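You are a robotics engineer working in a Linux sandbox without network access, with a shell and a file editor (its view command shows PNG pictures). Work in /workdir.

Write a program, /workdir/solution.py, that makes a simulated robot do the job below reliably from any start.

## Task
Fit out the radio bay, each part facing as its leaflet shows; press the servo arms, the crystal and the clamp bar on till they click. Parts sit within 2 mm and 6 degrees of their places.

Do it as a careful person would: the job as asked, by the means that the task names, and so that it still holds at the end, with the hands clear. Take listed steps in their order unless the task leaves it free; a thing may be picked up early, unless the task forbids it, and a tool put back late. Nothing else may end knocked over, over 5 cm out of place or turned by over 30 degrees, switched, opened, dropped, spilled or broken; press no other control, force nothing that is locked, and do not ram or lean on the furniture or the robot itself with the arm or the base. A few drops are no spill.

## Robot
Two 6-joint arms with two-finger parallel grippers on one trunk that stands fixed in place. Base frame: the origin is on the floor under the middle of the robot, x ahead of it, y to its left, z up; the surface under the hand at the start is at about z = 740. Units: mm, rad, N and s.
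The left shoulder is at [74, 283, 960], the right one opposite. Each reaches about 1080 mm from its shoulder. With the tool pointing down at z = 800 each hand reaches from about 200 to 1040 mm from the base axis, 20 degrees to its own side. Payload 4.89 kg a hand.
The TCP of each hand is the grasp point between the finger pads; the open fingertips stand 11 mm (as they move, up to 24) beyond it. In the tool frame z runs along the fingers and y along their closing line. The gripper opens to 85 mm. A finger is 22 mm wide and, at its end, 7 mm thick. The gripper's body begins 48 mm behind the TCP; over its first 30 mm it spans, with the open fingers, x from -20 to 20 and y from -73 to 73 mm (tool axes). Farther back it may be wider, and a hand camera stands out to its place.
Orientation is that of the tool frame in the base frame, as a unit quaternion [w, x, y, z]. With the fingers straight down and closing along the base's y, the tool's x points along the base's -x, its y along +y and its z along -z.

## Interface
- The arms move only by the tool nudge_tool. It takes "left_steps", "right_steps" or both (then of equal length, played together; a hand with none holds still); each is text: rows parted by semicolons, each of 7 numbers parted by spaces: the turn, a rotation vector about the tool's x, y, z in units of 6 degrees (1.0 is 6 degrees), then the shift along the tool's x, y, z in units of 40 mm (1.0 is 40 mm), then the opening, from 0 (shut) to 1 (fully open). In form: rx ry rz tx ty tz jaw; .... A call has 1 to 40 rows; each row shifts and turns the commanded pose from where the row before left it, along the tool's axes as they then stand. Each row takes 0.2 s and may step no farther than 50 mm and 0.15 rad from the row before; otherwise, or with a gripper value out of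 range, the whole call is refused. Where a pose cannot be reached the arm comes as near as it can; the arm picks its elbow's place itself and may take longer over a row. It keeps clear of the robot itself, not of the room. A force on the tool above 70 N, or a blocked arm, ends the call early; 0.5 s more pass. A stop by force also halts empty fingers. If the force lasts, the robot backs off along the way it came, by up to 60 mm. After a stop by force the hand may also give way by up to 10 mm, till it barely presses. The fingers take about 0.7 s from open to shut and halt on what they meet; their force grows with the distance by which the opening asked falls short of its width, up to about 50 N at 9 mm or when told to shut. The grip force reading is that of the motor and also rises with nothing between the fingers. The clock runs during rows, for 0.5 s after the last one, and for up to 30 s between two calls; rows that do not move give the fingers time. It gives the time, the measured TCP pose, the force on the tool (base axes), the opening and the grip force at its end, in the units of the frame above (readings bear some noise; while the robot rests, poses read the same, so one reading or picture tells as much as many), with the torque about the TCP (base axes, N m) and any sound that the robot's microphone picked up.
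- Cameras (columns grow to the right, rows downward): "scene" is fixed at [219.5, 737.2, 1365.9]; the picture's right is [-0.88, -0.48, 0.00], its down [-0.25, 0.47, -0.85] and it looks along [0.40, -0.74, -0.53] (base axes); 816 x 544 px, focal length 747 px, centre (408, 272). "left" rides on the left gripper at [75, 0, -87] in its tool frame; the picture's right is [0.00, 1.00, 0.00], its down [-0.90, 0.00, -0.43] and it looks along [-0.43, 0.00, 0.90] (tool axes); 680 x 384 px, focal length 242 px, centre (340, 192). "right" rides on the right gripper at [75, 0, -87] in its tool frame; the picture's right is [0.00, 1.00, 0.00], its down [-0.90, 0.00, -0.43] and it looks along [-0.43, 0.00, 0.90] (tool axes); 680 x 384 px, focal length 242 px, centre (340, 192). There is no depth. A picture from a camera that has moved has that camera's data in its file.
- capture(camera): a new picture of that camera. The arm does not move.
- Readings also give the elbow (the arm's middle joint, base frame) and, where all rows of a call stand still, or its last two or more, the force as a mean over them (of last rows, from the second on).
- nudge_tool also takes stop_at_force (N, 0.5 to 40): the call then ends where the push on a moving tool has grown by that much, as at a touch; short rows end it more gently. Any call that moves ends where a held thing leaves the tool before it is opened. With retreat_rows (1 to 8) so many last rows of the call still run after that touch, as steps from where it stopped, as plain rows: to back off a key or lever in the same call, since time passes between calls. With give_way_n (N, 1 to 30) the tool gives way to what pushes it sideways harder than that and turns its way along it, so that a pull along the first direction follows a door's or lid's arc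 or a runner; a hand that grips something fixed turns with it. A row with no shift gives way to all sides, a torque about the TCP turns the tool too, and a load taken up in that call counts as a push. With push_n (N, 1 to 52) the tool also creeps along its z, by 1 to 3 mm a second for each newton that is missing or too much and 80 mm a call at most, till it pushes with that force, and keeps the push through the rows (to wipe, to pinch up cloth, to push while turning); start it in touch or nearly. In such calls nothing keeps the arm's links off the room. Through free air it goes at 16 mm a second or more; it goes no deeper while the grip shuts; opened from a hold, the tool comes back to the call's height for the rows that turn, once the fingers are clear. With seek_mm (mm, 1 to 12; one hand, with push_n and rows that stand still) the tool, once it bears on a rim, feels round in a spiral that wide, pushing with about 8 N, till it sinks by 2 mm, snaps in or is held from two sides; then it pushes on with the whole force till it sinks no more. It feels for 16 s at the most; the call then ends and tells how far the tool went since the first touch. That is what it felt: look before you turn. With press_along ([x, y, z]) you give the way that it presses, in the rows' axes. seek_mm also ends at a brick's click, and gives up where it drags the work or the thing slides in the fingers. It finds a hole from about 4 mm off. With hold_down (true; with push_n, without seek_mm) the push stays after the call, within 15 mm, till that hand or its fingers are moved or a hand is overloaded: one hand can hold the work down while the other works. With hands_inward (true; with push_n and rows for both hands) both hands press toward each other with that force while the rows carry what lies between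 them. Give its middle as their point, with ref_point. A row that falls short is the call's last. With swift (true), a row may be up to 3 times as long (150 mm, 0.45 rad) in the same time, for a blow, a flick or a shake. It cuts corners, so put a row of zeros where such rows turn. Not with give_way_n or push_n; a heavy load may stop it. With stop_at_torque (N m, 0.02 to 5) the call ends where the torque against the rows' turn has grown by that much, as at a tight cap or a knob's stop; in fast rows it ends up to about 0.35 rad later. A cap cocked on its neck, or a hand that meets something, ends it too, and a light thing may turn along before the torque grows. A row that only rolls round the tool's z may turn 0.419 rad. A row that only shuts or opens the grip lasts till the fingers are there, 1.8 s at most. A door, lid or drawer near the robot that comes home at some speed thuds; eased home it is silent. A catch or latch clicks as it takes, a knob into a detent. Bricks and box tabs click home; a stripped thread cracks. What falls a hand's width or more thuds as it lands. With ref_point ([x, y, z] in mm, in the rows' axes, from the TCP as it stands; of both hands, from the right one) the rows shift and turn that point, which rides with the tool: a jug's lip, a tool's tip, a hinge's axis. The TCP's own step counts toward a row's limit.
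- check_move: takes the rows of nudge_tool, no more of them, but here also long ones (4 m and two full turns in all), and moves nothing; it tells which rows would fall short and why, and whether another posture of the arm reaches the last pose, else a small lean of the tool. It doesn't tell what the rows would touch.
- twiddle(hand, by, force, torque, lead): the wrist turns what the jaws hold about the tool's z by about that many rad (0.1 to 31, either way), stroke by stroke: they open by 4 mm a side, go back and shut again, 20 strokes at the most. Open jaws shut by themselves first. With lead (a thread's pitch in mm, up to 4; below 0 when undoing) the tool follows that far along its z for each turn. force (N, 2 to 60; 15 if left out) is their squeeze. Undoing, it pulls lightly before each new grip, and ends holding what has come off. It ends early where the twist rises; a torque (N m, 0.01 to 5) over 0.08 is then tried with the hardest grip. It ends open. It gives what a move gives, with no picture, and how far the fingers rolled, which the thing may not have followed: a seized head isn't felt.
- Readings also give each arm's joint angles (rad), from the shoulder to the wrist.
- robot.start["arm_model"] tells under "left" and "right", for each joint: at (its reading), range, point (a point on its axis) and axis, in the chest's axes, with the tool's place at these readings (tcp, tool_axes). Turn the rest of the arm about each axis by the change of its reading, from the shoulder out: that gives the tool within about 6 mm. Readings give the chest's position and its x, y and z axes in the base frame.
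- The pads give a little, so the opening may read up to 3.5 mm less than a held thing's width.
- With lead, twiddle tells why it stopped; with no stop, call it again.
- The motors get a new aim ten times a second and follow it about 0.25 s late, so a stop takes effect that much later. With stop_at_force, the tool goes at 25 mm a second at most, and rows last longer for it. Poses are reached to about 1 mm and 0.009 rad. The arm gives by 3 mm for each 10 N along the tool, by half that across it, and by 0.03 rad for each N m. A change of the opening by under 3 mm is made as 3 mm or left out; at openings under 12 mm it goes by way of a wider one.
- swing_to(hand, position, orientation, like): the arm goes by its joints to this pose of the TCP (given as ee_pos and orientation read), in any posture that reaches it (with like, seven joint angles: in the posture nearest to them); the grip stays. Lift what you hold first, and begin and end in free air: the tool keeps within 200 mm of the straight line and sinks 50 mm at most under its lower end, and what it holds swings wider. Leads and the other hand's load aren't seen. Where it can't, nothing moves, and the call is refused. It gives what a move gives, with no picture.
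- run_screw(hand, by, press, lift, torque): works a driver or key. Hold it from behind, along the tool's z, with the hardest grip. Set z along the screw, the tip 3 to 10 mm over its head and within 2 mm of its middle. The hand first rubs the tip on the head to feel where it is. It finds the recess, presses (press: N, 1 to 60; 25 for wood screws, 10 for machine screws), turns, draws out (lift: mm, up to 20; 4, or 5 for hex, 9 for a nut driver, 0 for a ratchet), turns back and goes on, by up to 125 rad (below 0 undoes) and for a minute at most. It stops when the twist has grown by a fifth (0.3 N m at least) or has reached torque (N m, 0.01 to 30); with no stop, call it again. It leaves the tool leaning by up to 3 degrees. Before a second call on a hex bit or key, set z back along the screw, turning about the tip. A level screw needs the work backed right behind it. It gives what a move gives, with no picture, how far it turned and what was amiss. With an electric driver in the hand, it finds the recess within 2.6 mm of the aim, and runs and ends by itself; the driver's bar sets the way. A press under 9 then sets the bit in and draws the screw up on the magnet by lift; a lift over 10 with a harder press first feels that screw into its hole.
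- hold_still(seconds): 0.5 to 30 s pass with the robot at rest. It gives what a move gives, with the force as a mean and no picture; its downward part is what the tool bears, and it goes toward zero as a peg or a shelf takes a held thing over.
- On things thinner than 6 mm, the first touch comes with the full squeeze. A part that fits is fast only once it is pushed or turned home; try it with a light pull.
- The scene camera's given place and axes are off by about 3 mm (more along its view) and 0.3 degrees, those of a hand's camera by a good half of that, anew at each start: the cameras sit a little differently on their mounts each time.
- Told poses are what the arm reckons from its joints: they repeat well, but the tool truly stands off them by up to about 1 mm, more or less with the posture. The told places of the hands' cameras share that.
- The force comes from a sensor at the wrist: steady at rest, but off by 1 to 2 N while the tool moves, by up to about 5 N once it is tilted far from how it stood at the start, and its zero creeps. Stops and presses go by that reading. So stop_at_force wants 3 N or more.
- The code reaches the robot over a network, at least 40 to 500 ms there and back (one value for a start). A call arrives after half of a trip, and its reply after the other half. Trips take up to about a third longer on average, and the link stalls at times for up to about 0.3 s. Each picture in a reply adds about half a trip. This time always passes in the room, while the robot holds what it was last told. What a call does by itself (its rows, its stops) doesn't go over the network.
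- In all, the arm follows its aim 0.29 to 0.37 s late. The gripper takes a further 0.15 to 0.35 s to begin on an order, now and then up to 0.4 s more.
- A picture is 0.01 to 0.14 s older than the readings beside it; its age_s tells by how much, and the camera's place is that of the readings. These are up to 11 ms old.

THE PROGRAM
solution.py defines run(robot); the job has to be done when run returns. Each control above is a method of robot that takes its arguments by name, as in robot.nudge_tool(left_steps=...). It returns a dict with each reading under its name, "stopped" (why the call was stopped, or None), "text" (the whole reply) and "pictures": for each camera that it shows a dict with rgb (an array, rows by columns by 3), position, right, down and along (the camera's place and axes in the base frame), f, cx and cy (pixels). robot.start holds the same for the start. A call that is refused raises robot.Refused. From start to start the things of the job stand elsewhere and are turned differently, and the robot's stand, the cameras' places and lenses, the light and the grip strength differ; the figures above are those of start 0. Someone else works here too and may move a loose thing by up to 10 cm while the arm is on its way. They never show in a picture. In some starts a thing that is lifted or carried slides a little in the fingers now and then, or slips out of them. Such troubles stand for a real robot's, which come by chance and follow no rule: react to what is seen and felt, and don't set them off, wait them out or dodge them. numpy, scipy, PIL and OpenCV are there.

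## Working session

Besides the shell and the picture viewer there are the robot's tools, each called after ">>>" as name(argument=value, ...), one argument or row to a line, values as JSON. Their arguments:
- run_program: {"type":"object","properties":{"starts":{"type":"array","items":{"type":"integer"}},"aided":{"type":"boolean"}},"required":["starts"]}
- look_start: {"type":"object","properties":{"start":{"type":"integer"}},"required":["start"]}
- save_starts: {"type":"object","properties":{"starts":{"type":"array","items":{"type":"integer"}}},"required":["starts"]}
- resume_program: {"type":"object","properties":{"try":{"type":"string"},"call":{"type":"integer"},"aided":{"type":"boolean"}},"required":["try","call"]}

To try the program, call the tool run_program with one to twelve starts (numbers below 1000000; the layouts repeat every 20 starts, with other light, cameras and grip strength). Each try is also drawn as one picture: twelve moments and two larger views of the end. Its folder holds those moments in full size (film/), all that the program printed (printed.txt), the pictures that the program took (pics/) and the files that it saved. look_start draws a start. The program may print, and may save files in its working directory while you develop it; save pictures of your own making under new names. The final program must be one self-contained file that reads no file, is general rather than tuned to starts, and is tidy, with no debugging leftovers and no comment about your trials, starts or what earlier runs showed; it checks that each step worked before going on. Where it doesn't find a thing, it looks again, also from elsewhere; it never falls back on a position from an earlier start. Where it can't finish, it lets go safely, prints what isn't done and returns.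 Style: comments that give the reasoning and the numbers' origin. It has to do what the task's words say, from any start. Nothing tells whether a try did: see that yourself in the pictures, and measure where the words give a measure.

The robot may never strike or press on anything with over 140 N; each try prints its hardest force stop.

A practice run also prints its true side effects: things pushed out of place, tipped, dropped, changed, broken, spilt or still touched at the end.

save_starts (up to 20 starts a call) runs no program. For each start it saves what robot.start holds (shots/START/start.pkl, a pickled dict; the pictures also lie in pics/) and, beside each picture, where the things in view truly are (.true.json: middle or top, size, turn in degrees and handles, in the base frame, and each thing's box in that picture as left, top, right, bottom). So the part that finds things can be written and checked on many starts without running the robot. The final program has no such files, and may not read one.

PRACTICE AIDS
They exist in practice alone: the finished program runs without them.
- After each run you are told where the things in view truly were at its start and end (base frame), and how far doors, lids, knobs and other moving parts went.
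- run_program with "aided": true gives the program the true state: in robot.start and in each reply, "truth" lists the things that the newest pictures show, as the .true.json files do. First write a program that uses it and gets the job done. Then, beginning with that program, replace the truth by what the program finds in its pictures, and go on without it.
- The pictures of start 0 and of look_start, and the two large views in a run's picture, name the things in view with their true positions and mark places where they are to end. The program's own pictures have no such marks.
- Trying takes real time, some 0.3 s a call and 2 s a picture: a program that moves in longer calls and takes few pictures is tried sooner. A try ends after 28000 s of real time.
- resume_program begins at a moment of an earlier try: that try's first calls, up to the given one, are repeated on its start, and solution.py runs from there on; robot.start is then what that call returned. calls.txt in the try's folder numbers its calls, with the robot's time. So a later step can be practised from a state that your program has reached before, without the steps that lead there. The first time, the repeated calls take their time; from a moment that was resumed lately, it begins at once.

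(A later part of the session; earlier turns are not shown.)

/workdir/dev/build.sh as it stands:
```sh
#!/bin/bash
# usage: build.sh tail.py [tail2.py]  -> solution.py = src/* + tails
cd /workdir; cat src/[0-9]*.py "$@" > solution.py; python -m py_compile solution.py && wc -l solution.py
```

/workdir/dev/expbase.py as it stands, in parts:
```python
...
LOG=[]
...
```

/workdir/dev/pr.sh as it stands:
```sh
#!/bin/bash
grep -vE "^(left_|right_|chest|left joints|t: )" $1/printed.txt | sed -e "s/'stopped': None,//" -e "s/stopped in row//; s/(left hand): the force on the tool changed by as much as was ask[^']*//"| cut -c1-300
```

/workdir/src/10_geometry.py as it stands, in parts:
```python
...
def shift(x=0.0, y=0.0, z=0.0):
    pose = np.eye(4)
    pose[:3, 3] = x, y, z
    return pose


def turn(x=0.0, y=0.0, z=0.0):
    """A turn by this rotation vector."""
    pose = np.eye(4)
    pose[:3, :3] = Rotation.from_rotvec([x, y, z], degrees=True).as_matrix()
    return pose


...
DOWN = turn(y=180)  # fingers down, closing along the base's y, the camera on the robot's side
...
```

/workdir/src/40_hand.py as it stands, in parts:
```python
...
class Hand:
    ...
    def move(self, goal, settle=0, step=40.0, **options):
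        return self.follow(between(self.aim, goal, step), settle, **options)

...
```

```bash
cd /workdir; dev/pr.sh runs/008_start2
```

```text
pads [-0.22 -0.47  0.22  0.   -0.   -0.  ] 1.0
bay [-0.02  0.32 -0.89  0.1  -0.06 -0.16] 0.9444283846008986
standard servo seen [ 0.01 -0.34 -0.17 -0.    0.    0.29] 0.9513274336283186
   down [-0.39 -0.08  0.45  0.   -0.   -0.22] F [-0.4 -0.1  0.9] gap 32.4 { 't': 20.2}
   shut [448.1 306.  791.1] F [-0.4 -0.1  0.8] gap 20.0 { 't': 21.8}
   held [-0.26  0.26 -0.17 -0.4   0.18  0.19] 0.723226659706002
   bay [ 0.11 -0.18 -0.2  -0.2  -0.1   0.02] 0.8959223852571906
   align [-0.06 -0.43  0.26] [0.2  0.18 0.26] [-0.52  0.64  0.26] [ 0.04 -0.63  0.26] [0.49 0.4  0.26] [-0.27 -0.34  0.26] [-0.37 -0.35  0.26] [0.   0.17 0.26] [-0.1   0.16 -0.61  0.24 -0.02  0.26]
   off [  0.1    1.02 -27.52   0.24  -0.02   0.26] F [ 0.   0.5 -0.2] gap 20.0 { 't': 45.2}
   give way [-0.02  0.57 -0.72  0.12  0.21  0.26] F [-0.5  0.5  8.3] gap 20.0 { 't': 48.2}
   push [-0.32  0.55 -0.72  0.12  0.21  0.26] F [-0.5 -0.6  8.9] gap 20.0 { 't': 49.8}
   open [695.8 -17.3 808.3] F [0.1 0.2 0.6] gap 29.6 { 't': 51.7}
   sync [ 0.49  0.56  5.09  0.12 -0.11  0.  ]
   final [-0.47 -0.02  0.3  -0.55  0.42 -0.15] 0.9489381914289446
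   truth [-213.82 -250.8    23.29] -119.0 0 [740.0, 785.0]
   truth [ -39.29 -284.57   22.74] 36.0 0 [740.0, 785.0]
   truth [12.06  0.2  40.06] -87.0 0 [757.0, 802.0]
   sync [ 1.1  -0.8  -0.1  -0.34 -0.34 -0.57]
servo arm seen [-0.28  0.12 -0.   -0.    0.   -0.69] 0.9384615384615385
   down [-0.48 -0.07 -0.31 -0.35 -0.46 -0.23] F [0.  0.  0.6] gap 23.1 { 't': 64.9}
   shut [536.6 172.2 787.1] F [-0.3  0.2  0.3] gap 11.6 { 't': 66.3}
   held [-0.07 -0.09 -0.07 -0.34 -0.02  0.17] 0.73188844498209
   bay [-0.27  0.17  0.19  0.01  0.01 -0.02] 0.9103104312912845
   align [-1.38  0.44 -0.35] [ 0.53  0.33 -0.35] [ 0.43  0.33 -0.35] [-0.14 -0.3  -0.35] [-0.14 -0.3  -0.03 -0.17 -0.19 -0.35]
   seek [-0.    0.92 -1.31  0.39  0.51 -0.11] F [-1.2 -0.5  1.5] gap 11.6 {'stopped': ' 4 (left hand): it sank and bears again, or is held from two sides; the comm', 't': 99.2, 'the left tool went since the first touch': [-2.2, -1.6, -3.3]}
   held [ 0.02 -0.07  0.03 -0.71 -0.11  0.  ] 0.7481011485265011
   tips touch [-0.47 -0.1  -0.99  0.17  0.04 -0.12] F [0.2 0.5 1.5] gap 0.0 {'stopped': ' 3 ', 't': 107.0}
   push 10 [-0.76 -0.32 -0.59  0.06 -0.07 -0.12] F [-2.3  1.9 10.7] gap 0.0 { 't': 108.6}
   push 15 [-0.65 -0.33  0.61  0.06 -0.07 -0.12] F [-3.6  2.7 13.7] gap 0.0 { 't': 110.2, 'heard': 'snap'}
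   push 20 [-0.65 -0.43  0.71  0.06 -0.07 -0.12] F [-4.9  3.4 20. ] gap 0.0 { 't': 111.9}
   push 30 [-0.64 -0.63  0.91  0.06 -0.07 -0.12] F [-7.   4.6 30. ] gap 0.0 { 't': 113.5}
   push 50 [-0.74 -0.64  1.11  0.41 -0.18 -0.12] F [-12.    4.4  49.1] gap 0.0 { 't': 115.1}
   sync [ 0.02  0.4  24.3  -0.46  0.22  0.  ]
   open [707.3 -16.8 829.2] F [0.  0.2 0.5] gap 22.0 { 't': 118.2}
   final [ 0.23 -0.7   0.19  0.04  0.46  4.25] 0.9778570003771676
   truth [11.88 10.04 62.89] -83.0 0 [797.0, 807.0]
   truth [-150.45 -152.07   26.09] -90.0 0 [760.0, 769.0]
   truth [-115.5  -153.8    25.99] -90.0 0 [760.0, 769.0]
   sync [-0.14  0.57  1.91 -0.42  0.29  0.14]
radio receiver seen [-0.26 -0.9  -0.26 -0.01  0.    0.28] 0.9274338850357501
   down [ 0.26  0.12 -0.05 -0.42  0.29 -0.16] F [-0.2  0.4  0.3] gap 42.4 { 't': 130.8}
   shut [ 565.  -141.3  771. ] F [-0.1  0.4  0.2] gap 30.0 { 't': 133.0}
   sync [ 0.17  0.2  -1.25 -0.44 -0.16  0.02]
   held [-0.03  0.03 -0.21 -0.73 -0.07 -0.05] 0.5810728535614746
   bay [0.09 0.06 0.08 0.06 0.07 0.04] 0.8906007412892684
   align [ 0.33 -0.42  0.12] [-0.18 -0.15  0.12] [-0.07 -0.35  0.12] [ 0.26  0.97  0.19 -0.64  0.17  0.12]
   touch [-0.01  0.36 -0.41 -0.64  0.17  0.12] F [-0.2  0.1  1.3] gap 30.0 {'stopped': ' 4 ', 't': 147.8}
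   open [692.8  32.2 813.3] F [-0.2  0.4  0.4] gap 40.0 { 't': 149.5}
   final [-0.12 -0.71  0.58 -0.96  0.01  0.01] 0.8805044713961697
   truth [-37.84   0.51  52.88] -87.0 0 [782.0, 801.0]
tool axes [ 0.77 -0.03 -0.64] [ 0.64 -0.02  0.77] [-1.    0.03  0.  ] None
   sync [ 0.8   0.05  1.1   0.11 -0.12 -0.05]
receiver crystal seen [-0.01 -0.28  0.49  0.04 -0.    0.  ] 0.9262679111417498
   down [-0.19 -0.05  0.09  0.11 -0.12 -0.02] F [-0.2  0.3  0.6] gap 25.6 { 't': 162.4}
   shut [631.3 276.8 765.5] F [-0.2  0.3  1. ] gap 13.7 { 't': 163.8}
   touch [ 0.63  0.16  0.11 -0.05  0.34 -0.05] F [0.1 0.3 0.9] gap 13.7 {'stopped': ' 5 ', 't': 176.4}
raised by 5.299674721314204
tool axes [-0.65  0.41 -0.64] [-0.55  0.34  0.77] [ 0.85 -0.53  0.  ] [ 0.19  1.09  0.9   1.16  1.85 -0.24]
receiver crystal seen [-0.02 -0.11  1.03 -0.16  0.    0.  ] 0.9067432253619446
   down [ 0.72 -0.02 -0.33  0.03  0.08  0.01] F [ 1.2 -0.2  3.3] gap 24.8 { 't': 193.9}
   shut [665.6 233.9 764. ] F [ 1.1 -1.   6.4] gap 13.7 { 't': 195.3}
stand axes [ 0.54 -0.34 -0.77] [-0.65  0.41 -0.64] [-0.23  0.66  2.42  3.61  1.1  -0.66]
   held [-0.03  0.11 -0.11  0.17  0.32  0.05] 0.4877785700693631
   touch [-0.04  0.   -0.21  0.12  0.2  -0.09] F [0.1 0.3 0.5] gap 13.7 {'stopped': ' 5 ', 't': 208.8}
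[{'name': 'receiver crystal', 'centre': [600.0, 280.0, 751.0], 'size': [7.0, 14.0, 23.0], 'yaw': 148.0, 'tilt': 0, 'foot_top_z': [740.0, 763.0]}]
receiver crystal seen [ 0.01  0.01 -0.    0.   -0.    0.19] 0.972661496202334
   down [ 0.2  -0.48 -0.11  0.06  0.22  0.24] F [-0.1  0.2  0.9] gap 24.8 { 't': 227.4}
   shut [600.4 280.3 777.5] F [-0.5  0.5  0.8] gap 13.7 { 't': 229.0}
   sync [ 0.68  0.46  0.4  -0.16 -0.05 -0.21]
   held [ 0.23 -0.27  0.04 -0.07  0.02  0.03] 0.20488560993098867
   bay [ 0.03 -0.3  -0.05  0.02  0.22  0.05] 0.8259724127141471
   off (0, 0) at [-0.67 -0.24] [-0.31 -0.12 -8.06 -0.07 -0.25 -0.19] F [-0.5  0.7  1.3] gap 13.7 {'stopped': ' 5 ', 't': 246.0}
   off (0.5, 0) at [-0.49  0.08] [-0.24  0.06 -3.96  0.16  0.16 -0.19] F [ 0.5 -0.5  1.4] gap 13.7 {'stopped': ' 6 ', 't': 251.1}
   sync [ 0.38 -0.79  0.46  0.16  0.17  0.38]
   off (1, 0) at [-0.53 -1.02] [-1.19 -0.47 -8.46  0.08  0.24  0.38] F [-0.2  0.4  0.8] gap 13.7 {'stopped': ' 5 ', 't': 255.7}
   off (1.5, 0) at [-1.35 -0.67] [-1.09 -0.47 -8.36 -0.07 -0.25 -0.19] F [-0.3  1.   1.3] gap 13.7 {'stopped': ' 5 ', 't': 260.4}
   off (2.2, 0) at [-2.08 -0.21] [-2.01 -0.03 -9.17 -0.07 -0.25 -0.19] F [-0.2  0.6  1. ] gap 13.7 {'stopped': ' 5 ', 't': 265.1}
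   off (-1, 0) at [ 0.32 -0.07] [ 0.29 -0.17 -7.45  0.08  0.24  0.38] F [ 0.3  0.1 -0.3] gap 13.7 {'stopped': ' 5 ', 't': 269.8, 'heard': 'snap'}
   sync [ 0.52  0.91 -0.26  0.08 -0.08  0.  ]
   off (-1.5, 0) at [ 1.17 -0.93] [ 1.   -0.42 -6.24 -0.23 -0.25 -0.1 ] F [ 1.5 -1.9 -0.7] gap 13.7 {'stopped': ' 5 ', 't': 274.6}
   sync [ 0.76 -0.85  0.07  0.31  0.33 -0.  ]
   off (0, 1) at [-0.15  1.19] [-0.47  0.9  -6.87  0.08  0.08 -0.11] F [-1.6 -0.3  1.6] gap 13.7 {'stopped': ' 6 ', 't': 279.5}
   off (0, 1.5) at [0.12 1.72] [ 0.02  1.02 -6.77  0.24  0.41 -0.11] F [-1.3 -0.1  1.3] gap 13.7 {'stopped': ' 5 ', 't': 284.3}
   sync [ 0.87  0.39 -0.47 -0.08  0.08 -0.  ]
   off (0, -1) at [-0.73 -0.94] [-0.3  -0.73 -2.85 -0.39 -0.26  0.14] F [0.6 0.8 1.9] gap 13.7 {'stopped': ' 6 ', 't': 289.3}
   off (0, -1.5) at [ 0.05 -2.49] [ 0.02 -2.51 -8.31 -0.    0.16  0.22] F [ 0.2 -0.1  1.3] gap 13.7 {'stopped': ' 4 ', 't': 293.9}
   seek [-0.66 -1.45 -2.84 -1.21  0.04 -0.36] F [1.2 0.2 1.7] gap 13.7 {'stopped': ' 4 (left hand): it sank and bears again, or is held from two sides; the comm', 't': 304.6, 'the left tool went since the first touch': [-2.5, -1.4, -3.8]}
   held [ 0.16 -0.34  0.03 -0.76 -0.46 -0.83] 0.29431722213681133
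   push 8 [-0.58 -1.14 -2.74 -1.21  0.04 -0.36] F [-0.1  1.1  7. ] gap 13.7 { 't': 306.5}
   push 12 [-0.59 -0.94 -2.64 -1.21  0.04 -0.36] F [-1.   1.4 10.7] gap 13.7 { 't': 308.1}
   push 16 [-0.59 -0.94 -2.54 -1.38  0.2  -0.36] F [-0.4  3.3 14.6] gap 13.7 { 't': 309.7}
   push 20 [-0.7  -0.84 -2.45 -1.46  0.12 -0.36] F [-1.6  4.1 20.4] gap 13.7 { 't': 311.3}
   sync [ 0.16 -0.67  9.7  -0.    0.    0.  ]
   tips touch [ 0.15  0.69 -2.82  0.01 -0.16  0.14] F [-0.3  0.1  1.7] gap 0.0 {'stopped': ' 3 ', 't': 320.0}
   push 10 [ 0.04  0.89 -2.52 -0.07 -0.25  0.14] F [-1.9  0.5 10.5] gap 0.0 { 't': 321.6}
   push 20 [-0.45  0.67 -2.12  0.   -0.    0.14] F [-1.2  3.2 18.8] gap 0.0 { 't': 323.4}
   push 30 [-0.36  0.78 -1.92 -0.15 -0.17  0.14] F [-3.2  2.9 30.7] gap 0.0 { 't': 325.0}
   push 50 [-0.58  1.17 -1.63 -0.23 -0.25  0.14] F [-8.1  5.7 50.7] gap 0.0 { 't': 326.6}
   sync [ 0.63 -1.07 23.72  0.56  0.26 -0.  ]
   open [681.   31.3 838.6] F [-0.2  0.1  0.7] gap 22.8 { 't': 329.9}
   sync [-0.21  0.11  1.3   0.56  0.26 -0.  ]
   final [ 1.33  0.71  1.03  0.38 -0.41 -0.37] 0.8504325654418399
   truth [-37.72 -11.18  65.79] -87.0 0 [793.0, 816.0]
   sync [-0.17  0.25 -2.57  0.53  0.5  -0.05]
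receiver pack seen [-0.25 -0.39 -0.16 -0.    0.   -0.49] 0.9357200469224398
   down [ 0.16 -0.72  0.57  0.63  0.44 -0.13] F [0.2 0.  0.6] gap 40.8 { 't': 343.4}
   shut [468.3 -84.7 772.6] F [-0.3  0.6  0.8] gap 28.9 { 't': 345.0}
   sync [ 0.57 -0.05  1.92 -0.17  0.36 -0.04]
   held [-0.17 -0.69  0.33 -0.02 -0.14 -0.09] 0.6525542972789659
   bay [-0.03 -0.08 -0.01  0.21 -0.13 -0.04] 0.9051065593109661
   off (1.5, 0) at [-0.19 -1.76] [ 0.01 -1.83 -6.74 -0.16  0.71  0.01] F [ 0.5 -0.3 -0.6] gap 28.9 {'stopped': ' 4 ', 't': 355.1}
   sync [ 0.17 -0.02 -1.03  0.   -0.11  0.  ]
   off (2.2, 0) at [ 0.12 -1.85] [ 0.15 -1.   -3.84 -0.02  0.02  0.13] F [-0.2  1.   0.9] gap 28.9 {'stopped': ' 5 ', 't': 359.8}
   sync [ 0.08 -1.15  0.27  0.   -0.   -0.11]
   off (0, 1.5) at [-1.48 -0.04] [-1.58 -0.12 -8.06 -0.02 -0.09  0.01] F [-0.4  0.1  1.4] gap 28.9 {'stopped': ' 4 ', 't': 364.4}
   off (0, 2.2) at [-1.37 -0.33] [-2.59  0.02 -8.26 -0.02 -0.09  0.01] F [-0.4 -0.1  1.1] gap 28.9 {'stopped': ' 4 ', 't': 368.8}
   touch [ 0.5  -0.25 -0.85 -0.14  0.02  0.01] F [0.  0.4 0.6] gap 28.9 {'stopped': ' 5 ', 't': 373.6}
   open [689.8  90.7 814.7] F [0.  0.5 0.3] gap 39.3 { 't': 375.0}
   final [ 0.51 -0.84  3.04 -0.01 -0.02  0.  ] 0.8909000255373869
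   truth [-97.     1.09  56.87] -87.0 0 [782.0, 811.0]
clamp bar seen [-0.58  0.17 -0.04 -0.   -0.   -0.56] 0.8818126304523606
   down [-0.34 -1.28  0.15  0.11 -0.12 -0.33] F [ 0.1  0.1 -0.2] gap 26.0 { 't': 387.5}
   shut [535.5   6.3 784.8] F [ 0.2 -0.1  0. ] gap 14.0 { 't': 389.2}
   held [-0.06 -0.14 -0.09 -0.78  0.06  0.09] 0.8852515352403071
   bay [ 0.14  0.15  0.08 -0.01 -0.09 -0.  ] 0.9053714165505306
   off (0, 0) at [-0.45  0.35] [-0.4   0.09 -2.12  0.12 -0.16 -0.32] F [0.  0.5 0.8] gap 14.0 {'stopped': ' 6 ', 't': 398.9}
   off (1, 0) at [ 0.14 -1.12] [ 0.03 -0.39 -2.12 -0.23  0.17  0.26] F [0.7 0.2 1.4] gap 14.0 {'stopped': ' 6 ', 't': 403.9}
   sync [ 0.93 -0.45  0.36  0.    0.    0.  ]
   off (1.5, 0) at [-0.36 -1.35] [ -0.59  -1.86 -12.21   0.12  -0.16  -0.32] F [-0.9  0.5  0.6] gap 14.0 {'stopped': ' 3 ', 't': 408.3}
   off (2.2, 0) at [-0.62 -2.07] [ -0.29  -1.43 -11.01   0.01  -0.16   0.37] F [-0.2  2.4  0.7] gap 14.0 {'stopped': ' 4 ', 't': 412.8}
   off (3, 0) at [-0.14 -3.34] [ -0.19  -3.43 -11.51  -0.01   0.29  -0.32] F [0.  0.1 0.4] gap 14.0 {'stopped': ' 4 ', 't': 417.2}
   off (0, 1) at [-1.1  -0.59] [-0.41 -0.43 -9.41 -0.1  -0.17  0.37] F [-0.7  0.6  0.2] gap 14.0 {'stopped': ' 4 ', 't': 421.7}
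   sync [-1.05  0.54 -0.69  0.    0.   -0.  ]
   off (0, 1.5) at [-1.45  0.09] [-0.63 -0.05 -9.31 -0.01  0.29 -0.2 ] F [ 0.1  0.4 -0.2] gap 14.0 {'stopped': ' 4 ', 't': 426.3}
   sync [-0.54 -0.75 -0.9   0.   -0.    0.  ]
   off (0, 2.2) at [-2.74  0.33] [ -2.4    0.25 -11.78   0.24  -0.27  -0.2 ] F [0.  0.2 0.9] gap 14.0 {'stopped': ' 3 ', 't': 430.7}
   touch [-0.3   0.2  -2.02 -0.    0.29  0.37] F [-0.3  0.3  1.6] gap 14.0 {'stopped': ' 6 ', 't': 435.5}
   push 8 [-0.39  0.09 -1.92  0.12  0.18  0.37] F [-1.5  0.8  8.7] gap 14.0 { 't': 437.1}
   push 12 [-0.49  0.09 -1.91  0.    0.18  0.37] F [-2.6  1.5 10.9] gap 14.0 { 't': 438.8}
   push 16 [-0.49  0.09 -1.81  0.    0.18  0.26] F [-3.5  1.7 15. ] gap 14.0 { 't': 440.4}
   push 20 [-0.49 -0.01 -1.71  0.    0.06  0.26] F [-5.2  2.5 21. ] gap 14.0 { 't': 442.0}
   sync [ 0.57  0.06  9.39 -0.   -0.    0.  ]
   tips touch [-0.23 -0.05 -2.09 -0.    0.06 -0.32] F [-0.9 -0.1  1.3] gap 0.0 {'stopped': ' 3 ', 't': 449.8}
   push 10 [-0.22 -0.15 -1.89  0.11  0.07 -0.32] F [-2.6  0.8 10.5] gap 0.0 { 't': 451.5}
   push 20 [-0.32 -0.15 -1.79  0.   -0.05 -0.32] F [-5.1  1.8 19. ] gap 0.0 { 't': 453.1}
   push 25 [-0.31 -0.25 -1.69  0.   -0.05 -0.32] F [-6.4  2.4 24.9] gap 0.0 { 't': 454.7}
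   push 30 [ 0.08  0.27 -0.8   0.11  0.29 -0.32] F [-6.1  2.6 28.8] gap 0.0 { 't': 456.3, 'heard': 'snap'}
   push 35 [-0.02  0.27 -0.8   0.1   0.41 -0.32] F [-8.   3.1 34.9] gap 0.0 { 't': 457.9}
   push 40 [-0.02  0.17 -0.7  -0.01  0.41 -0.32] F [-9.   3.6 41. ] gap 0.0 { 't': 459.6}
   push 45 [-0.02  0.17 -0.7  -0.01  0.29 -0.2 ] F [-10.1   3.9  45. ] gap 0.0 { 't': 461.2}
   push 52 [-0.01 -0.03 -0.7  -0.01  0.29 -0.2 ] F [-11.7   4.6  51. ] gap 0.0 { 't': 462.8}
   sync [-0.73 -0.35 24.81  0.12 -0.11 -0.  ]
   open [690.2  90.9 842.6] F [-0.4  0.5  0. ] gap 24.1 { 't': 465.9}
   sync [ 0.78  0.45  0.49  0.12 -0.11 -0.  ]
   final [ 0.13 -0.11  0.99 -0.82  0.14 -0.02] 0.9514694418708478
   truth [-97.07  -0.01  76.95] -87.0 0 [812.0, 820.0]
```

```bash
cd /workdir; cat > dev/exp4.py <<'E'

import pickle
def run(robot):
    L=Hand(robot,'left'); R=Hand(robot,'right'); LOG=[]
    def look(h,name):
        c=robot.capture(camera=h.side); LOG.append((name,h.side,h.reply,c))
    for h,y in ((L,240),(R,-170)):
        h.move(shift(470,y,985)@DOWN,3); look(h,'A')
        h.move(shift(730,y,985)@DOWN,3); look(h,'B')
    for h,y in ((L,150),(R,-150)):
        h.move(shift(560,y,1000)@turn(y=-35)@DOWN,3); look(h,'C')
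    T={}
    for t in robot.start['truth']+[t for l in LOG for t in l[3]['truth']]: T[t['name']]=t
    for h,o,names in ((L,R,('radio bay','small parts board','standard servo','receiver crystal')),(R,L,('radio bay','radio receiver','receiver pack','receiver crystal'))):
        o.move(shift(450,450*o.sign,1050)@DOWN)
        for n in names:
            c=T[n]['centre']
            if c[1]*h.sign<-130 or c[0]>790: continue
            h.move(shift(c[0]-20,c[1],900)@DOWN)
            h.move(shift(c[0]-20,c[1],{'radio bay':880,'small parts board':850}.get(n,835))@DOWN,3); look(h,n)
            h.move(shift(c[0]-20,c[1],900)@DOWN)
    pickle.dump((robot.start,LOG),open('log.pkl','wb'))
E
dev/build.sh dev/exp4.py
```

```text
561 solution.py
```

>>> run_program(
  starts=[100,101,102,103,4,105,106,107,108,109],
  aided=true,
)

```text
start 100: the program ran to its end; ended at 64 s after 42 calls; force stops 0; side effects: none; picture: runs/009_start100/film.png
truly, at the start (base frame, mm): radio bay middle [734.0, 41.0, 781.0], turned -94.0 degrees; standard servo middle [649.0, 327.0, 762.0], turned 139.0 degrees; standard servo middle [723.0, 224.0, 762.0], turned 127.0 degrees; standard servo middle [734.0, 358.0, 762.0], turned 69.0 degrees; radio receiver middle [768.0, -197.0, 750.0], turned 164.0 degrees; receiver pack middle [594.0, -80.0, 754.0], turned 112.0 degrees; servo arm middle [525.0, 161.0, 765.0], turned -75.0 degrees; servo arm middle [535.0, 127.0, 765.0], turned -75.0 degrees; servo arm middle [544.0, 93.0, 765.0], turned -75.0 degrees; receiver crystal middle [613.0, 234.0, 743.0], turned 99.0 degrees; clamp bar middle [569.0, 1.0, 762.0], turned -75.0 degrees; green scrap tray middle [650.0, -310.0, 757.0], turned -90.0 degrees; spinner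 cone middle [690.0, -540.0, 894.0], turned -90.0 degrees; broken propeller middle [690.0, -533.0, 859.0], turned -90.0 degrees; drive plate middle [690.0, -540.0, 850.0], turned -90.0 degrees; motor test stand middle [690.0, -540.0, 818.0], turned -90.0 degrees
truly, at the end (base frame, mm): radio bay middle [756.0, -7.0, 781.0], turned -92.0 degrees; standard servo middle [649.0, 327.0, 762.0], turned 139.0 degrees; standard servo middle [723.0, 224.0, 762.0], turned 127.0 degrees; standard servo middle [734.0, 358.0, 762.0], turned 69.0 degrees; radio receiver middle [768.0, -197.0, 750.0], turned 164.0 degrees; receiver pack middle [594.0, -80.0, 754.0], turned 112.0 degrees; servo arm middle [525.0, 161.0, 765.0], turned -75.0 degrees; servo arm middle [535.0, 127.0, 765.0], turned -75.0 degrees; servo arm middle [544.0, 93.0, 765.0], turned -75.0 degrees; receiver crystal middle [613.0, 234.0, 743.0], turned 99.0 degrees; clamp bar middle [569.0, 1.0, 762.0], turned -75.0 degrees; small parts board middle [547.0, 81.0, 752.0], turned -75.0 degrees; green scrap tray middle [650.0, -310.0, 757.0], turned -90.0 degrees; leaflet middle [936.0, 83.0, 873.0], turned -88.0 degrees

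start 101: the program ran to its end; ended at 64 s after 46 calls; force stops 0; side effects: none; picture: runs/009_start101/film.png
truly, at the start (base frame, mm): radio bay middle [666.0, -92.0, 781.0], turned -87.0 degrees; standard servo middle [375.0, -96.0, 762.0], turned -78.0 degrees; standard servo middle [389.0, 175.0, 762.0], turned -116.0 degrees; standard servo middle [470.0, 117.0, 762.0], turned 34.0 degrees; radio receiver middle [380.0, -162.0, 750.0], turned -47.0 degrees; receiver pack middle [532.0, -216.0, 754.0], turned 118.0 degrees; servo arm middle [520.0, 21.0, 765.0], turned -94.0 degrees; servo arm middle [517.0, -14.0, 765.0], turned -94.0 degrees; servo arm middle [515.0, -48.0, 765.0], turned -94.0 degrees; receiver crystal middle [606.0, 111.0, 743.0], turned 11.0 degrees; clamp bar middle [509.0, -143.0, 762.0], turned -94.0 degrees; green scrap tray middle [600.0, -460.0, 757.0], turned -90.0 degrees; spinner cone middle [640.0, -690.0, 894.0], turned -90.0 degrees; broken propeller middle [640.0, -683.0, 859.0], turned -90.0 degrees; drive plate middle [640.0, -690.0, 850.0], turned -90.0 degrees; small parts board middle [514.0, -61.0, 752.0], turned -94.0 degrees
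truly, at the end (base frame, mm): radio bay middle [643.0, -41.0, 781.0], turned -87.0 degrees; standard servo middle [375.0, -96.0, 762.0], turned -78.0 degrees; standard servo middle [389.0, 175.0, 762.0], turned -116.0 degrees; standard servo middle [470.0, 117.0, 762.0], turned 34.0 degrees; receiver pack middle [532.0, -216.0, 754.0], turned 118.0 degrees; servo arm middle [520.0, 21.0, 765.0], turned -94.0 degrees; servo arm middle [517.0, -14.0, 765.0], turned -94.0 degrees; servo arm middle [515.0, -48.0, 765.0], turned -94.0 degrees; receiver crystal middle [606.0, 111.0, 743.0], turned 11.0 degrees; clamp bar middle [509.0, -143.0, 762.0], turned -94.0 degrees; small parts board middle [514.0, -61.0, 752.0], turned -94.0 degrees; leaflet middle [866.0, -22.0, 873.0], turned -94.0 degrees

start 102: the program ran to its end; ended at 55 s after 42 calls; force stops 0; side effects: none; picture: runs/009_start102/film.png
truly, at the start (base frame, mm): radio bay middle [695.0, -6.0, 781.0], turned -87.0 degrees; standard servo middle [434.0, 195.0, 762.0], turned -119.0 degrees; standard servo middle [409.0, 19.0, 762.0], turned 36.0 degrees; standard servo middle [448.0, 306.0, 762.0], turned -32.0 degrees; radio receiver middle [566.0, -142.0, 750.0], turned -107.0 degrees; receiver pack middle [469.0, -85.0, 754.0], turned -146.0 degrees; servo arm middle [536.0, 172.0, 765.0], turned -90.0 degrees; servo arm middle [536.0, 137.0, 765.0], turned -90.0 degrees; servo arm middle [536.0, 102.0, 765.0], turned -90.0 degrees; receiver crystal middle [635.0, 277.0, 743.0], turned -2.0 degrees; clamp bar middle [535.0, 7.0, 762.0], turned -90.0 degrees; green scrap tray middle [600.0, -360.0, 757.0], turned -90.0 degrees; small parts board middle [536.0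, 90.0, 752.0], turned -90.0 degrees; leaflet middle [874.0, 19.0, 873.0], turned -90.0 degrees; broken propeller middle [640.0, -583.0, 859.0], turned -90.0 degrees; drive plate middle [640.0, -590.0, 850.0], turned -90.0 degrees
truly, at the end (base frame, mm): radio bay middle [695.0, -6.0, 781.0], turned -87.0 degrees; standard servo middle [434.0, 195.0, 762.0], turned -119.0 degrees; standard servo middle [409.0, 19.0, 762.0], turned 36.0 degrees; standard servo middle [448.0, 306.0, 762.0], turned -32.0 degrees; radio receiver middle [566.0, -142.0, 750.0], turned -107.0 degrees; receiver pack middle [469.0, -85.0, 754.0], turned -146.0 degrees; servo arm middle [536.0, 172.0, 765.0], turned -90.0 degrees; servo arm middle [536.0, 137.0, 765.0], turned -90.0 degrees; servo arm middle [536.0, 102.0, 765.0], turned -90.0 degrees; receiver crystal middle [635.0, 277.0, 743.0], turned -2.0 degrees; clamp bar middle [535.0, 7.0, 762.0], turned -90.0 degrees; small parts board middle [536.0, 90.0, 752.0], turned -90.0 degrees; green scrap tray middle [600.0, -360.0, 757.0], turned -90.0 degrees; leaflet middle [874.0, 19.0, 873.0], turned -90.0 degrees

start 103: the program ran to its end; ended at 69 s after 42 calls; force stops 0; side effects: none; picture: runs/009_start103/film.png
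truly, at the start (base frame, mm): radio bay middle [657.0, 22.0, 781.0], turned -88.0 degrees; standard servo middle [432.0, 176.0, 762.0], turned 133.0 degrees; standard servo middle [544.0, 213.0, 762.0], turned -133.0 degrees; standard servo middle [675.0, 294.0, 762.0], turned 88.0 degrees; radio receiver middle [654.0, -179.0, 750.0], turned 51.0 degrees; receiver pack middle [383.0, -66.0, 754.0], turned -160.0 degrees; servo arm middle [526.0, 111.0, 765.0], turned -89.0 degrees; servo arm middle [527.0, 76.0, 765.0], turned -89.0 degrees; servo arm middle [527.0, 41.0, 765.0], turned -89.0 degrees; receiver crystal middle [783.0, -217.0, 743.0], turned 135.0 degrees; clamp bar middle [528.0, -54.0, 762.0], turned -89.0 degrees; green scrap tray middle [600.0, -360.0, 757.0], turned -90.0 degrees; spinner cone middle [640.0, -590.0, 894.0], turned -90.0 degrees; broken propeller middle [640.0, -583.0, 859.0], turned -90.0 degrees; drive plate middle [640.0, -590.0, 850.0], turned -90.0 degrees; small parts board middle [527.0, 29.0, 752.0], turned -89.0 degrees
truly, at the end (base frame, mm): radio bay middle [657.0, 22.0, 781.0], turned -88.0 degrees; standard servo middle [432.0, 176.0, 762.0], turned 133.0 degrees; standard servo middle [544.0, 213.0, 762.0], turned -133.0 degrees; standard servo middle [675.0, 294.0, 762.0], turned 88.0 degrees; radio receiver middle [654.0, -179.0, 750.0], turned 51.0 degrees; receiver pack middle [383.0, -66.0, 754.0], turned -160.0 degrees; servo arm middle [526.0, 111.0, 765.0], turned -89.0 degrees; servo arm middle [527.0, 76.0, 765.0], turned -89.0 degrees; servo arm middle [527.0, 41.0, 765.0], turned -89.0 degrees; receiver crystal middle [783.0, -217.0, 743.0], turned 135.0 degrees; clamp bar middle [528.0, -54.0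, 762.0], turned -89.0 degrees; green scrap tray middle [600.0, -360.0, 757.0], turned -90.0 degrees; leaflet middle [881.0, 63.0, 873.0], turned -91.0 degrees; small parts board middle [527.0, 29.0, 752.0], turned -89.0 degrees; leaflet middle [889.0, -590.0, 873.0], turned -90.0 degrees; motor test stand middle [640.0, -590.0, 818.0], turned -90.0 degrees

start 4: the program ran to its end; ended at 70 s after 38 calls; force stops 0; side effects: none; picture: runs/009_start4/film.png
truly, at the start (base frame, mm): radio bay middle [713.0, -64.0, 781.0], turned -92.0 degrees; standard servo middle [673.0, 240.0, 762.0], turned 23.0 degrees; standard servo middle [669.0, 128.0, 762.0], turned -116.0 degrees; standard servo middle [876.0, 182.0, 762.0], turned 89.0 degrees; radio receiver middle [550.0, -328.0, 750.0], turned 78.0 degrees; receiver pack middle [556.0, -255.0, 754.0], turned -1.0 degrees; servo arm middle [513.0, -3.0, 765.0], turned -69.0 degrees; servo arm middle [526.0, -36.0, 765.0], turned -69.0 degrees; servo arm middle [538.0, -68.0, 765.0], turned -69.0 degrees; receiver crystal middle [635.0, -364.0, 743.0], turned 141.0 degrees; clamp bar middle [573.0, -157.0, 762.0], turned -69.0 degrees; green scrap tray middle [650.0, -460.0, 757.0], turned -90.0 degrees; small parts board middle [543.0, -80.0, 752.0], turned -69.0 degrees; spinner cone middle [690.0, -690.0, 894.0], turned -90.0 degrees; broken propeller middle [690.0, -683.0, 859.0], turned -90.0 degrees
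truly, at the end (base frame, mm): radio bay middle [713.0, -64.0, 781.0], turned -92.0 degrees; standard servo middle [673.0, 240.0, 762.0], turned 23.0 degrees; standard servo middle [669.0, 128.0, 762.0], turned -116.0 degrees; standard servo middle [876.0, 182.0, 762.0], turned 89.0 degrees; radio receiver middle [550.0, -328.0, 750.0], turned 78.0 degrees; receiver pack middle [556.0, -255.0, 754.0], turned -1.0 degrees; servo arm middle [513.0, -3.0, 765.0], turned -69.0 degrees; servo arm middle [526.0, -36.0, 765.0], turned -69.0 degrees; servo arm middle [538.0, -68.0, 765.0], turned -69.0 degrees; receiver crystal middle [635.0, -364.0, 743.0], turned 141.0 degrees; clamp bar middle [573.0, -157.0, 762.0], turned -69.0 degrees; green scrap tray middle [650.0, -460.0, 757.0], turned -90.0 degrees; small parts board middle [543.0, -80.0, 752.0], turned -69.0 degrees; broken propeller middle [690.0, -683.0, 859.0], turned -90.0 degrees; spinner cone middle [690.0, -690.0, 894.0], turned -90.0 degrees; drive plate middle [690.0, -690.0, 850.0], turned -90.0 degrees

start 105: the program ran to its end; ended at 71 s after 46 calls; force stops 0; side effects: none; picture: runs/009_start105/film.png
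truly, at the start (base frame, mm): radio bay middle [702.0, 72.0, 781.0], turned -88.0 degrees; standard servo middle [771.0, 259.0, 762.0], turned -162.0 degrees; standard servo middle [573.0, 233.0, 762.0], turned -178.0 degrees; standard servo middle [649.0, 299.0, 762.0], turned -91.0 degrees; radio receiver middle [611.0, -187.0, 750.0], turned -10.0 degrees; receiver pack middle [623.0, -118.0, 754.0], turned 144.0 degrees; servo arm middle [553.0, 125.0, 765.0], turned -99.0 degrees; servo arm middle [547.0, 90.0, 765.0], turned -99.0 degrees; servo arm middle [542.0, 55.0, 765.0], turned -99.0 degrees; receiver crystal middle [778.0, -112.0, 743.0], turned 83.0 degrees; clamp bar middle [526.0, -38.0, 762.0], turned -99.0 degrees; small parts board middle [539.0, 43.0, 752.0], turned -99.0 degrees; green scrap tray middle [650.0, -310.0, 757.0], turned -90.0 degrees
truly, at the end (base frame, mm): radio bay middle [702.0, 72.0, 781.0], turned -88.0 degrees; standard servo middle [771.0, 259.0, 762.0], turned -162.0 degrees; standard servo middle [573.0, 233.0, 762.0], turned -178.0 degrees; standard servo middle [649.0, 299.0, 762.0], turned -91.0 degrees; radio receiver middle [611.0, -187.0, 750.0], turned -10.0 degrees; receiver pack middle [623.0, -118.0, 754.0], turned 144.0 degrees; servo arm middle [553.0, 125.0, 765.0], turned -99.0 degrees; servo arm middle [547.0, 90.0, 765.0], turned -99.0 degrees; servo arm middle [542.0, 55.0, 765.0], turned -99.0 degrees; receiver crystal middle [778.0, -112.0, 743.0], turned 83.0 degrees; clamp bar middle [526.0, -38.0, 762.0], turned -99.0 degrees; leaflet middle [929.0, -3.0, 873.0], turned -90.0 degrees; green scrap tray middle [650.0, -310.0, 757.0], turned -90.0 degrees; small parts board middle [539.0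, 43.0, 752.0], turned -99.0 degrees

start 106: the program ran to its end; ended at 66 s after 42 calls; force stops 0; side effects: none; picture: runs/009_start106/film.png
truly, at the start (base frame, mm): radio bay middle [731.0, 123.0, 781.0], turned -78.0 degrees; standard servo middle [557.0, 24.0, 762.0], turned -96.0 degrees; standard servo middle [662.0, 316.0, 762.0], turned -65.0 degrees; standard servo middle [529.0, 375.0, 762.0], turned -114.0 degrees; radio receiver middle [672.0, -120.0, 750.0], turned -35.0 degrees; receiver pack middle [433.0, 11.0, 754.0], turned -41.0 degrees; servo arm middle [567.0, 241.0, 765.0], turned -87.0 degrees; servo arm middle [568.0, 206.0, 765.0], turned -87.0 degrees; servo arm middle [570.0, 171.0, 765.0], turned -87.0 degrees; receiver crystal middle [645.0, 456.0, 743.0], turned -14.0 degrees; clamp bar middle [574.0, 76.0, 762.0], turned -87.0 degrees; green scrap tray middle [650.0, -260.0, 757.0], turned -90.0 degrees; small parts board middle [571.0, 159.0, 752.0], turned -87.0 degrees
truly, at the end (base frame, mm): radio bay middle [731.0, 123.0, 781.0], turned -78.0 degrees; standard servo middle [557.0, 24.0, 762.0], turned -96.0 degrees; standard servo middle [662.0, 316.0, 762.0], turned -65.0 degrees; standard servo middle [529.0, 375.0, 762.0], turned -114.0 degrees; radio receiver middle [672.0, -120.0, 750.0], turned -35.0 degrees; receiver pack middle [433.0, 11.0, 754.0], turned -41.0 degrees; servo arm middle [567.0, 241.0, 765.0], turned -87.0 degrees; servo arm middle [568.0, 206.0, 765.0], turned -87.0 degrees; servo arm middle [570.0, 171.0, 765.0], turned -87.0 degrees; receiver crystal middle [645.0, 456.0, 743.0], turned -14.0 degrees; clamp bar middle [574.0, 76.0, 762.0], turned -87.0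 degrees; small parts board middle [571.0, 159.0, 752.0], turned -87.0 degrees; green scrap tray middle [650.0, -260.0, 757.0], turned -90.0 degrees

start 107: the program ran to its end; ended at 56 s after 42 calls; force stops 0; side effects: none; picture: runs/009_start107/film.png
truly, at the start (base frame, mm): radio bay middle [770.0, 20.0, 781.0], turned -90.0 degrees; standard servo middle [508.0, 219.0, 762.0], turned -91.0 degrees; standard servo middle [826.0, 256.0, 762.0], turned 143.0 degrees; standard servo middle [860.0, 97.0, 762.0], turned 7.0 degrees; radio receiver middle [608.0, -150.0, 750.0], turned -75.0 degrees; receiver pack middle [483.0, -7.0, 754.0], turned 68.0 degrees; servo arm middle [610.0, 105.0, 765.0], turned -90.0 degrees; servo arm middle [610.0, 70.0, 765.0], turned -90.0 degrees; servo arm middle [610.0, 35.0, 765.0], turned -90.0 degrees; receiver crystal middle [688.0, 49.0, 743.0], turned 152.0 degrees; clamp bar middle [610.0, -60.0, 762.0], turned -90.0 degrees; green scrap tray middle [700.0, -360.0, 757.0], turned -90.0 degrees; small parts board middle [610.0, 22.0, 752.0], turned -90.0 degrees; leaflet middle [984.0, 20.0, 873.0], turned -90.0 degrees
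truly, at the end (base frame, mm): radio bay middle [770.0, 20.0, 781.0], turned -90.0 degrees; standard servo middle [508.0, 219.0, 762.0], turned -91.0 degrees; standard servo middle [826.0, 256.0, 762.0], turned 143.0 degrees; standard servo middle [860.0, 97.0, 762.0], turned 7.0 degrees; radio receiver middle [608.0, -150.0, 750.0], turned -75.0 degrees; servo arm middle [610.0, 105.0, 765.0], turned -90.0 degrees; servo arm middle [610.0, 70.0, 765.0], turned -90.0 degrees; servo arm middle [610.0, 35.0, 765.0], turned -90.0 degrees; receiver crystal middle [688.0, 49.0, 743.0], turned 152.0 degrees; clamp bar middle [610.0, -60.0, 762.0], turned -90.0 degrees; small parts board middle [610.0, 22.0, 752.0], turned -90.0 degrees; leaflet middle [984.0, 20.0, 873.0], turned -90.0 degrees; green scrap tray middle [700.0, -360.0, 757.0], turned -90.0 degrees

start 108: the program ran to its end; ended at 61 s after 42 calls; force stops 0; side effects: none; picture: runs/009_start108/film.png
truly, at the start (base frame, mm): radio bay middle [715.0, -70.0, 781.0], turned -83.0 degrees; standard servo middle [408.0, -29.0, 762.0], turned -101.0 degrees; standard servo middle [639.0, 265.0, 762.0], turned -94.0 degrees; standard servo middle [738.0, 121.0, 762.0], turned -122.0 degrees; radio receiver middle [743.0, -265.0, 750.0], turned 173.0 degrees; receiver pack middle [783.0, -348.0, 754.0], turned -22.0 degrees; servo arm middle [509.0, -76.0, 765.0], turned -75.0 degrees; servo arm middle [518.0, -110.0, 765.0], turned -75.0 degrees; servo arm middle [528.0, -144.0, 765.0], turned -75.0 degrees; receiver crystal middle [663.0, 100.0, 743.0], turned 115.0 degrees; clamp bar middle [552.0, -235.0, 762.0], turned -75.0 degrees; small parts board middle [531.0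, -156.0, 752.0], turned -75.0 degrees; green scrap tray middle [650.0, -460.0, 757.0], turned -90.0 degrees
truly, at the end (base frame, mm): radio bay middle [715.0, -70.0, 781.0], turned -83.0 degrees; standard servo middle [408.0, -29.0, 762.0], turned -101.0 degrees; standard servo middle [639.0, 265.0, 762.0], turned -94.0 degrees; standard servo middle [738.0, 121.0, 762.0], turned -122.0 degrees; radio receiver middle [743.0, -265.0, 750.0], turned 173.0 degrees; receiver pack middle [783.0, -348.0, 754.0], turned -22.0 degrees; servo arm middle [509.0, -76.0, 765.0], turned -75.0 degrees; servo arm middle [518.0, -110.0, 765.0], turned -75.0 degrees; servo arm middle [528.0, -144.0, 765.0], turned -75.0 degrees; receiver crystal middle [663.0, 100.0, 743.0], turned 115.0 degrees; clamp bar middle [552.0, -235.0, 762.0], turned -75.0 degrees; small parts board middle [531.0, -156.0, 752.0], turned -75.0 degrees; leaflet middle [934.0, -80.0, 873.0], turned -90.0 degrees; folded blue t-shirt middle [620.0, 643.0, 771.0], turned -89.0 degrees; folded blue t-shirt middle [623.0, 647.0, 750.0], turned -91.0 degrees

start 109: the program ran to its end; ended at 53 s after 42 calls; force stops 0; side effects: none; picture: runs/009_start109/film.png
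truly, at the start (base frame, mm): radio bay middle [690.0, 102.0, 781.0], turned -89.0 degrees; standard servo middle [575.0, 474.0, 762.0], turned 8.0 degrees; standard servo middle [420.0, 355.0, 762.0], turned 138.0 degrees; standard servo middle [419.0, 134.0, 762.0], turned -5.0 degrees; radio receiver middle [569.0, 8.0, 750.0], turned 72.0 degrees; receiver pack middle [388.0, -2.0, 754.0], turned 159.0 degrees; servo arm middle [537.0, 271.0, 765.0], turned -96.0 degrees; servo arm middle [534.0, 236.0, 765.0], turned -96.0 degrees; servo arm middle [531.0, 201.0, 765.0], turned -96.0 degrees; receiver crystal middle [586.0, 209.0, 748.0], turned -6.0 degrees; clamp bar middle [521.0, 107.0, 762.0], turned -96.0 degrees; green scrap tray middle [600.0, -260.0, 757.0], turned -90.0 degrees; small parts board middle [529.0, 189.0, 752.0], turned -96.0 degrees; leaflet middle [886.0, 127.0, 873.0], turned -88.0 degrees; folded blue t-shirt middle [570.0, 843.0, 771.0], turned -89.0 degrees
truly, at the end (base frame, mm): radio bay middle [690.0, 102.0, 781.0], turned -89.0 degrees; standard servo middle [575.0, 474.0, 762.0], turned 8.0 degrees; standard servo middle [420.0, 355.0, 762.0], turned 138.0 degrees; standard servo middle [419.0, 134.0, 762.0], turned -5.0 degrees; radio receiver middle [569.0, 8.0, 750.0], turned 72.0 degrees; receiver pack middle [388.0, -2.0, 754.0], turned 159.0 degrees; servo arm middle [537.0, 271.0, 765.0], turned -96.0 degrees; servo arm middle [534.0, 236.0, 765.0], turned -96.0 degrees; servo arm middle [531.0, 201.0, 765.0], turned -96.0 degrees; receiver crystal middle [586.0, 209.0, 748.0], turned -6.0 degrees; clamp bar middle [521.0, 107.0, 762.0], turned -96.0 degrees; small parts board middle [529.0, 189.0, 752.0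], turned -96.0 degrees; green scrap tray middle [600.0, -260.0, 757.0], turned -90.0 degrees
```

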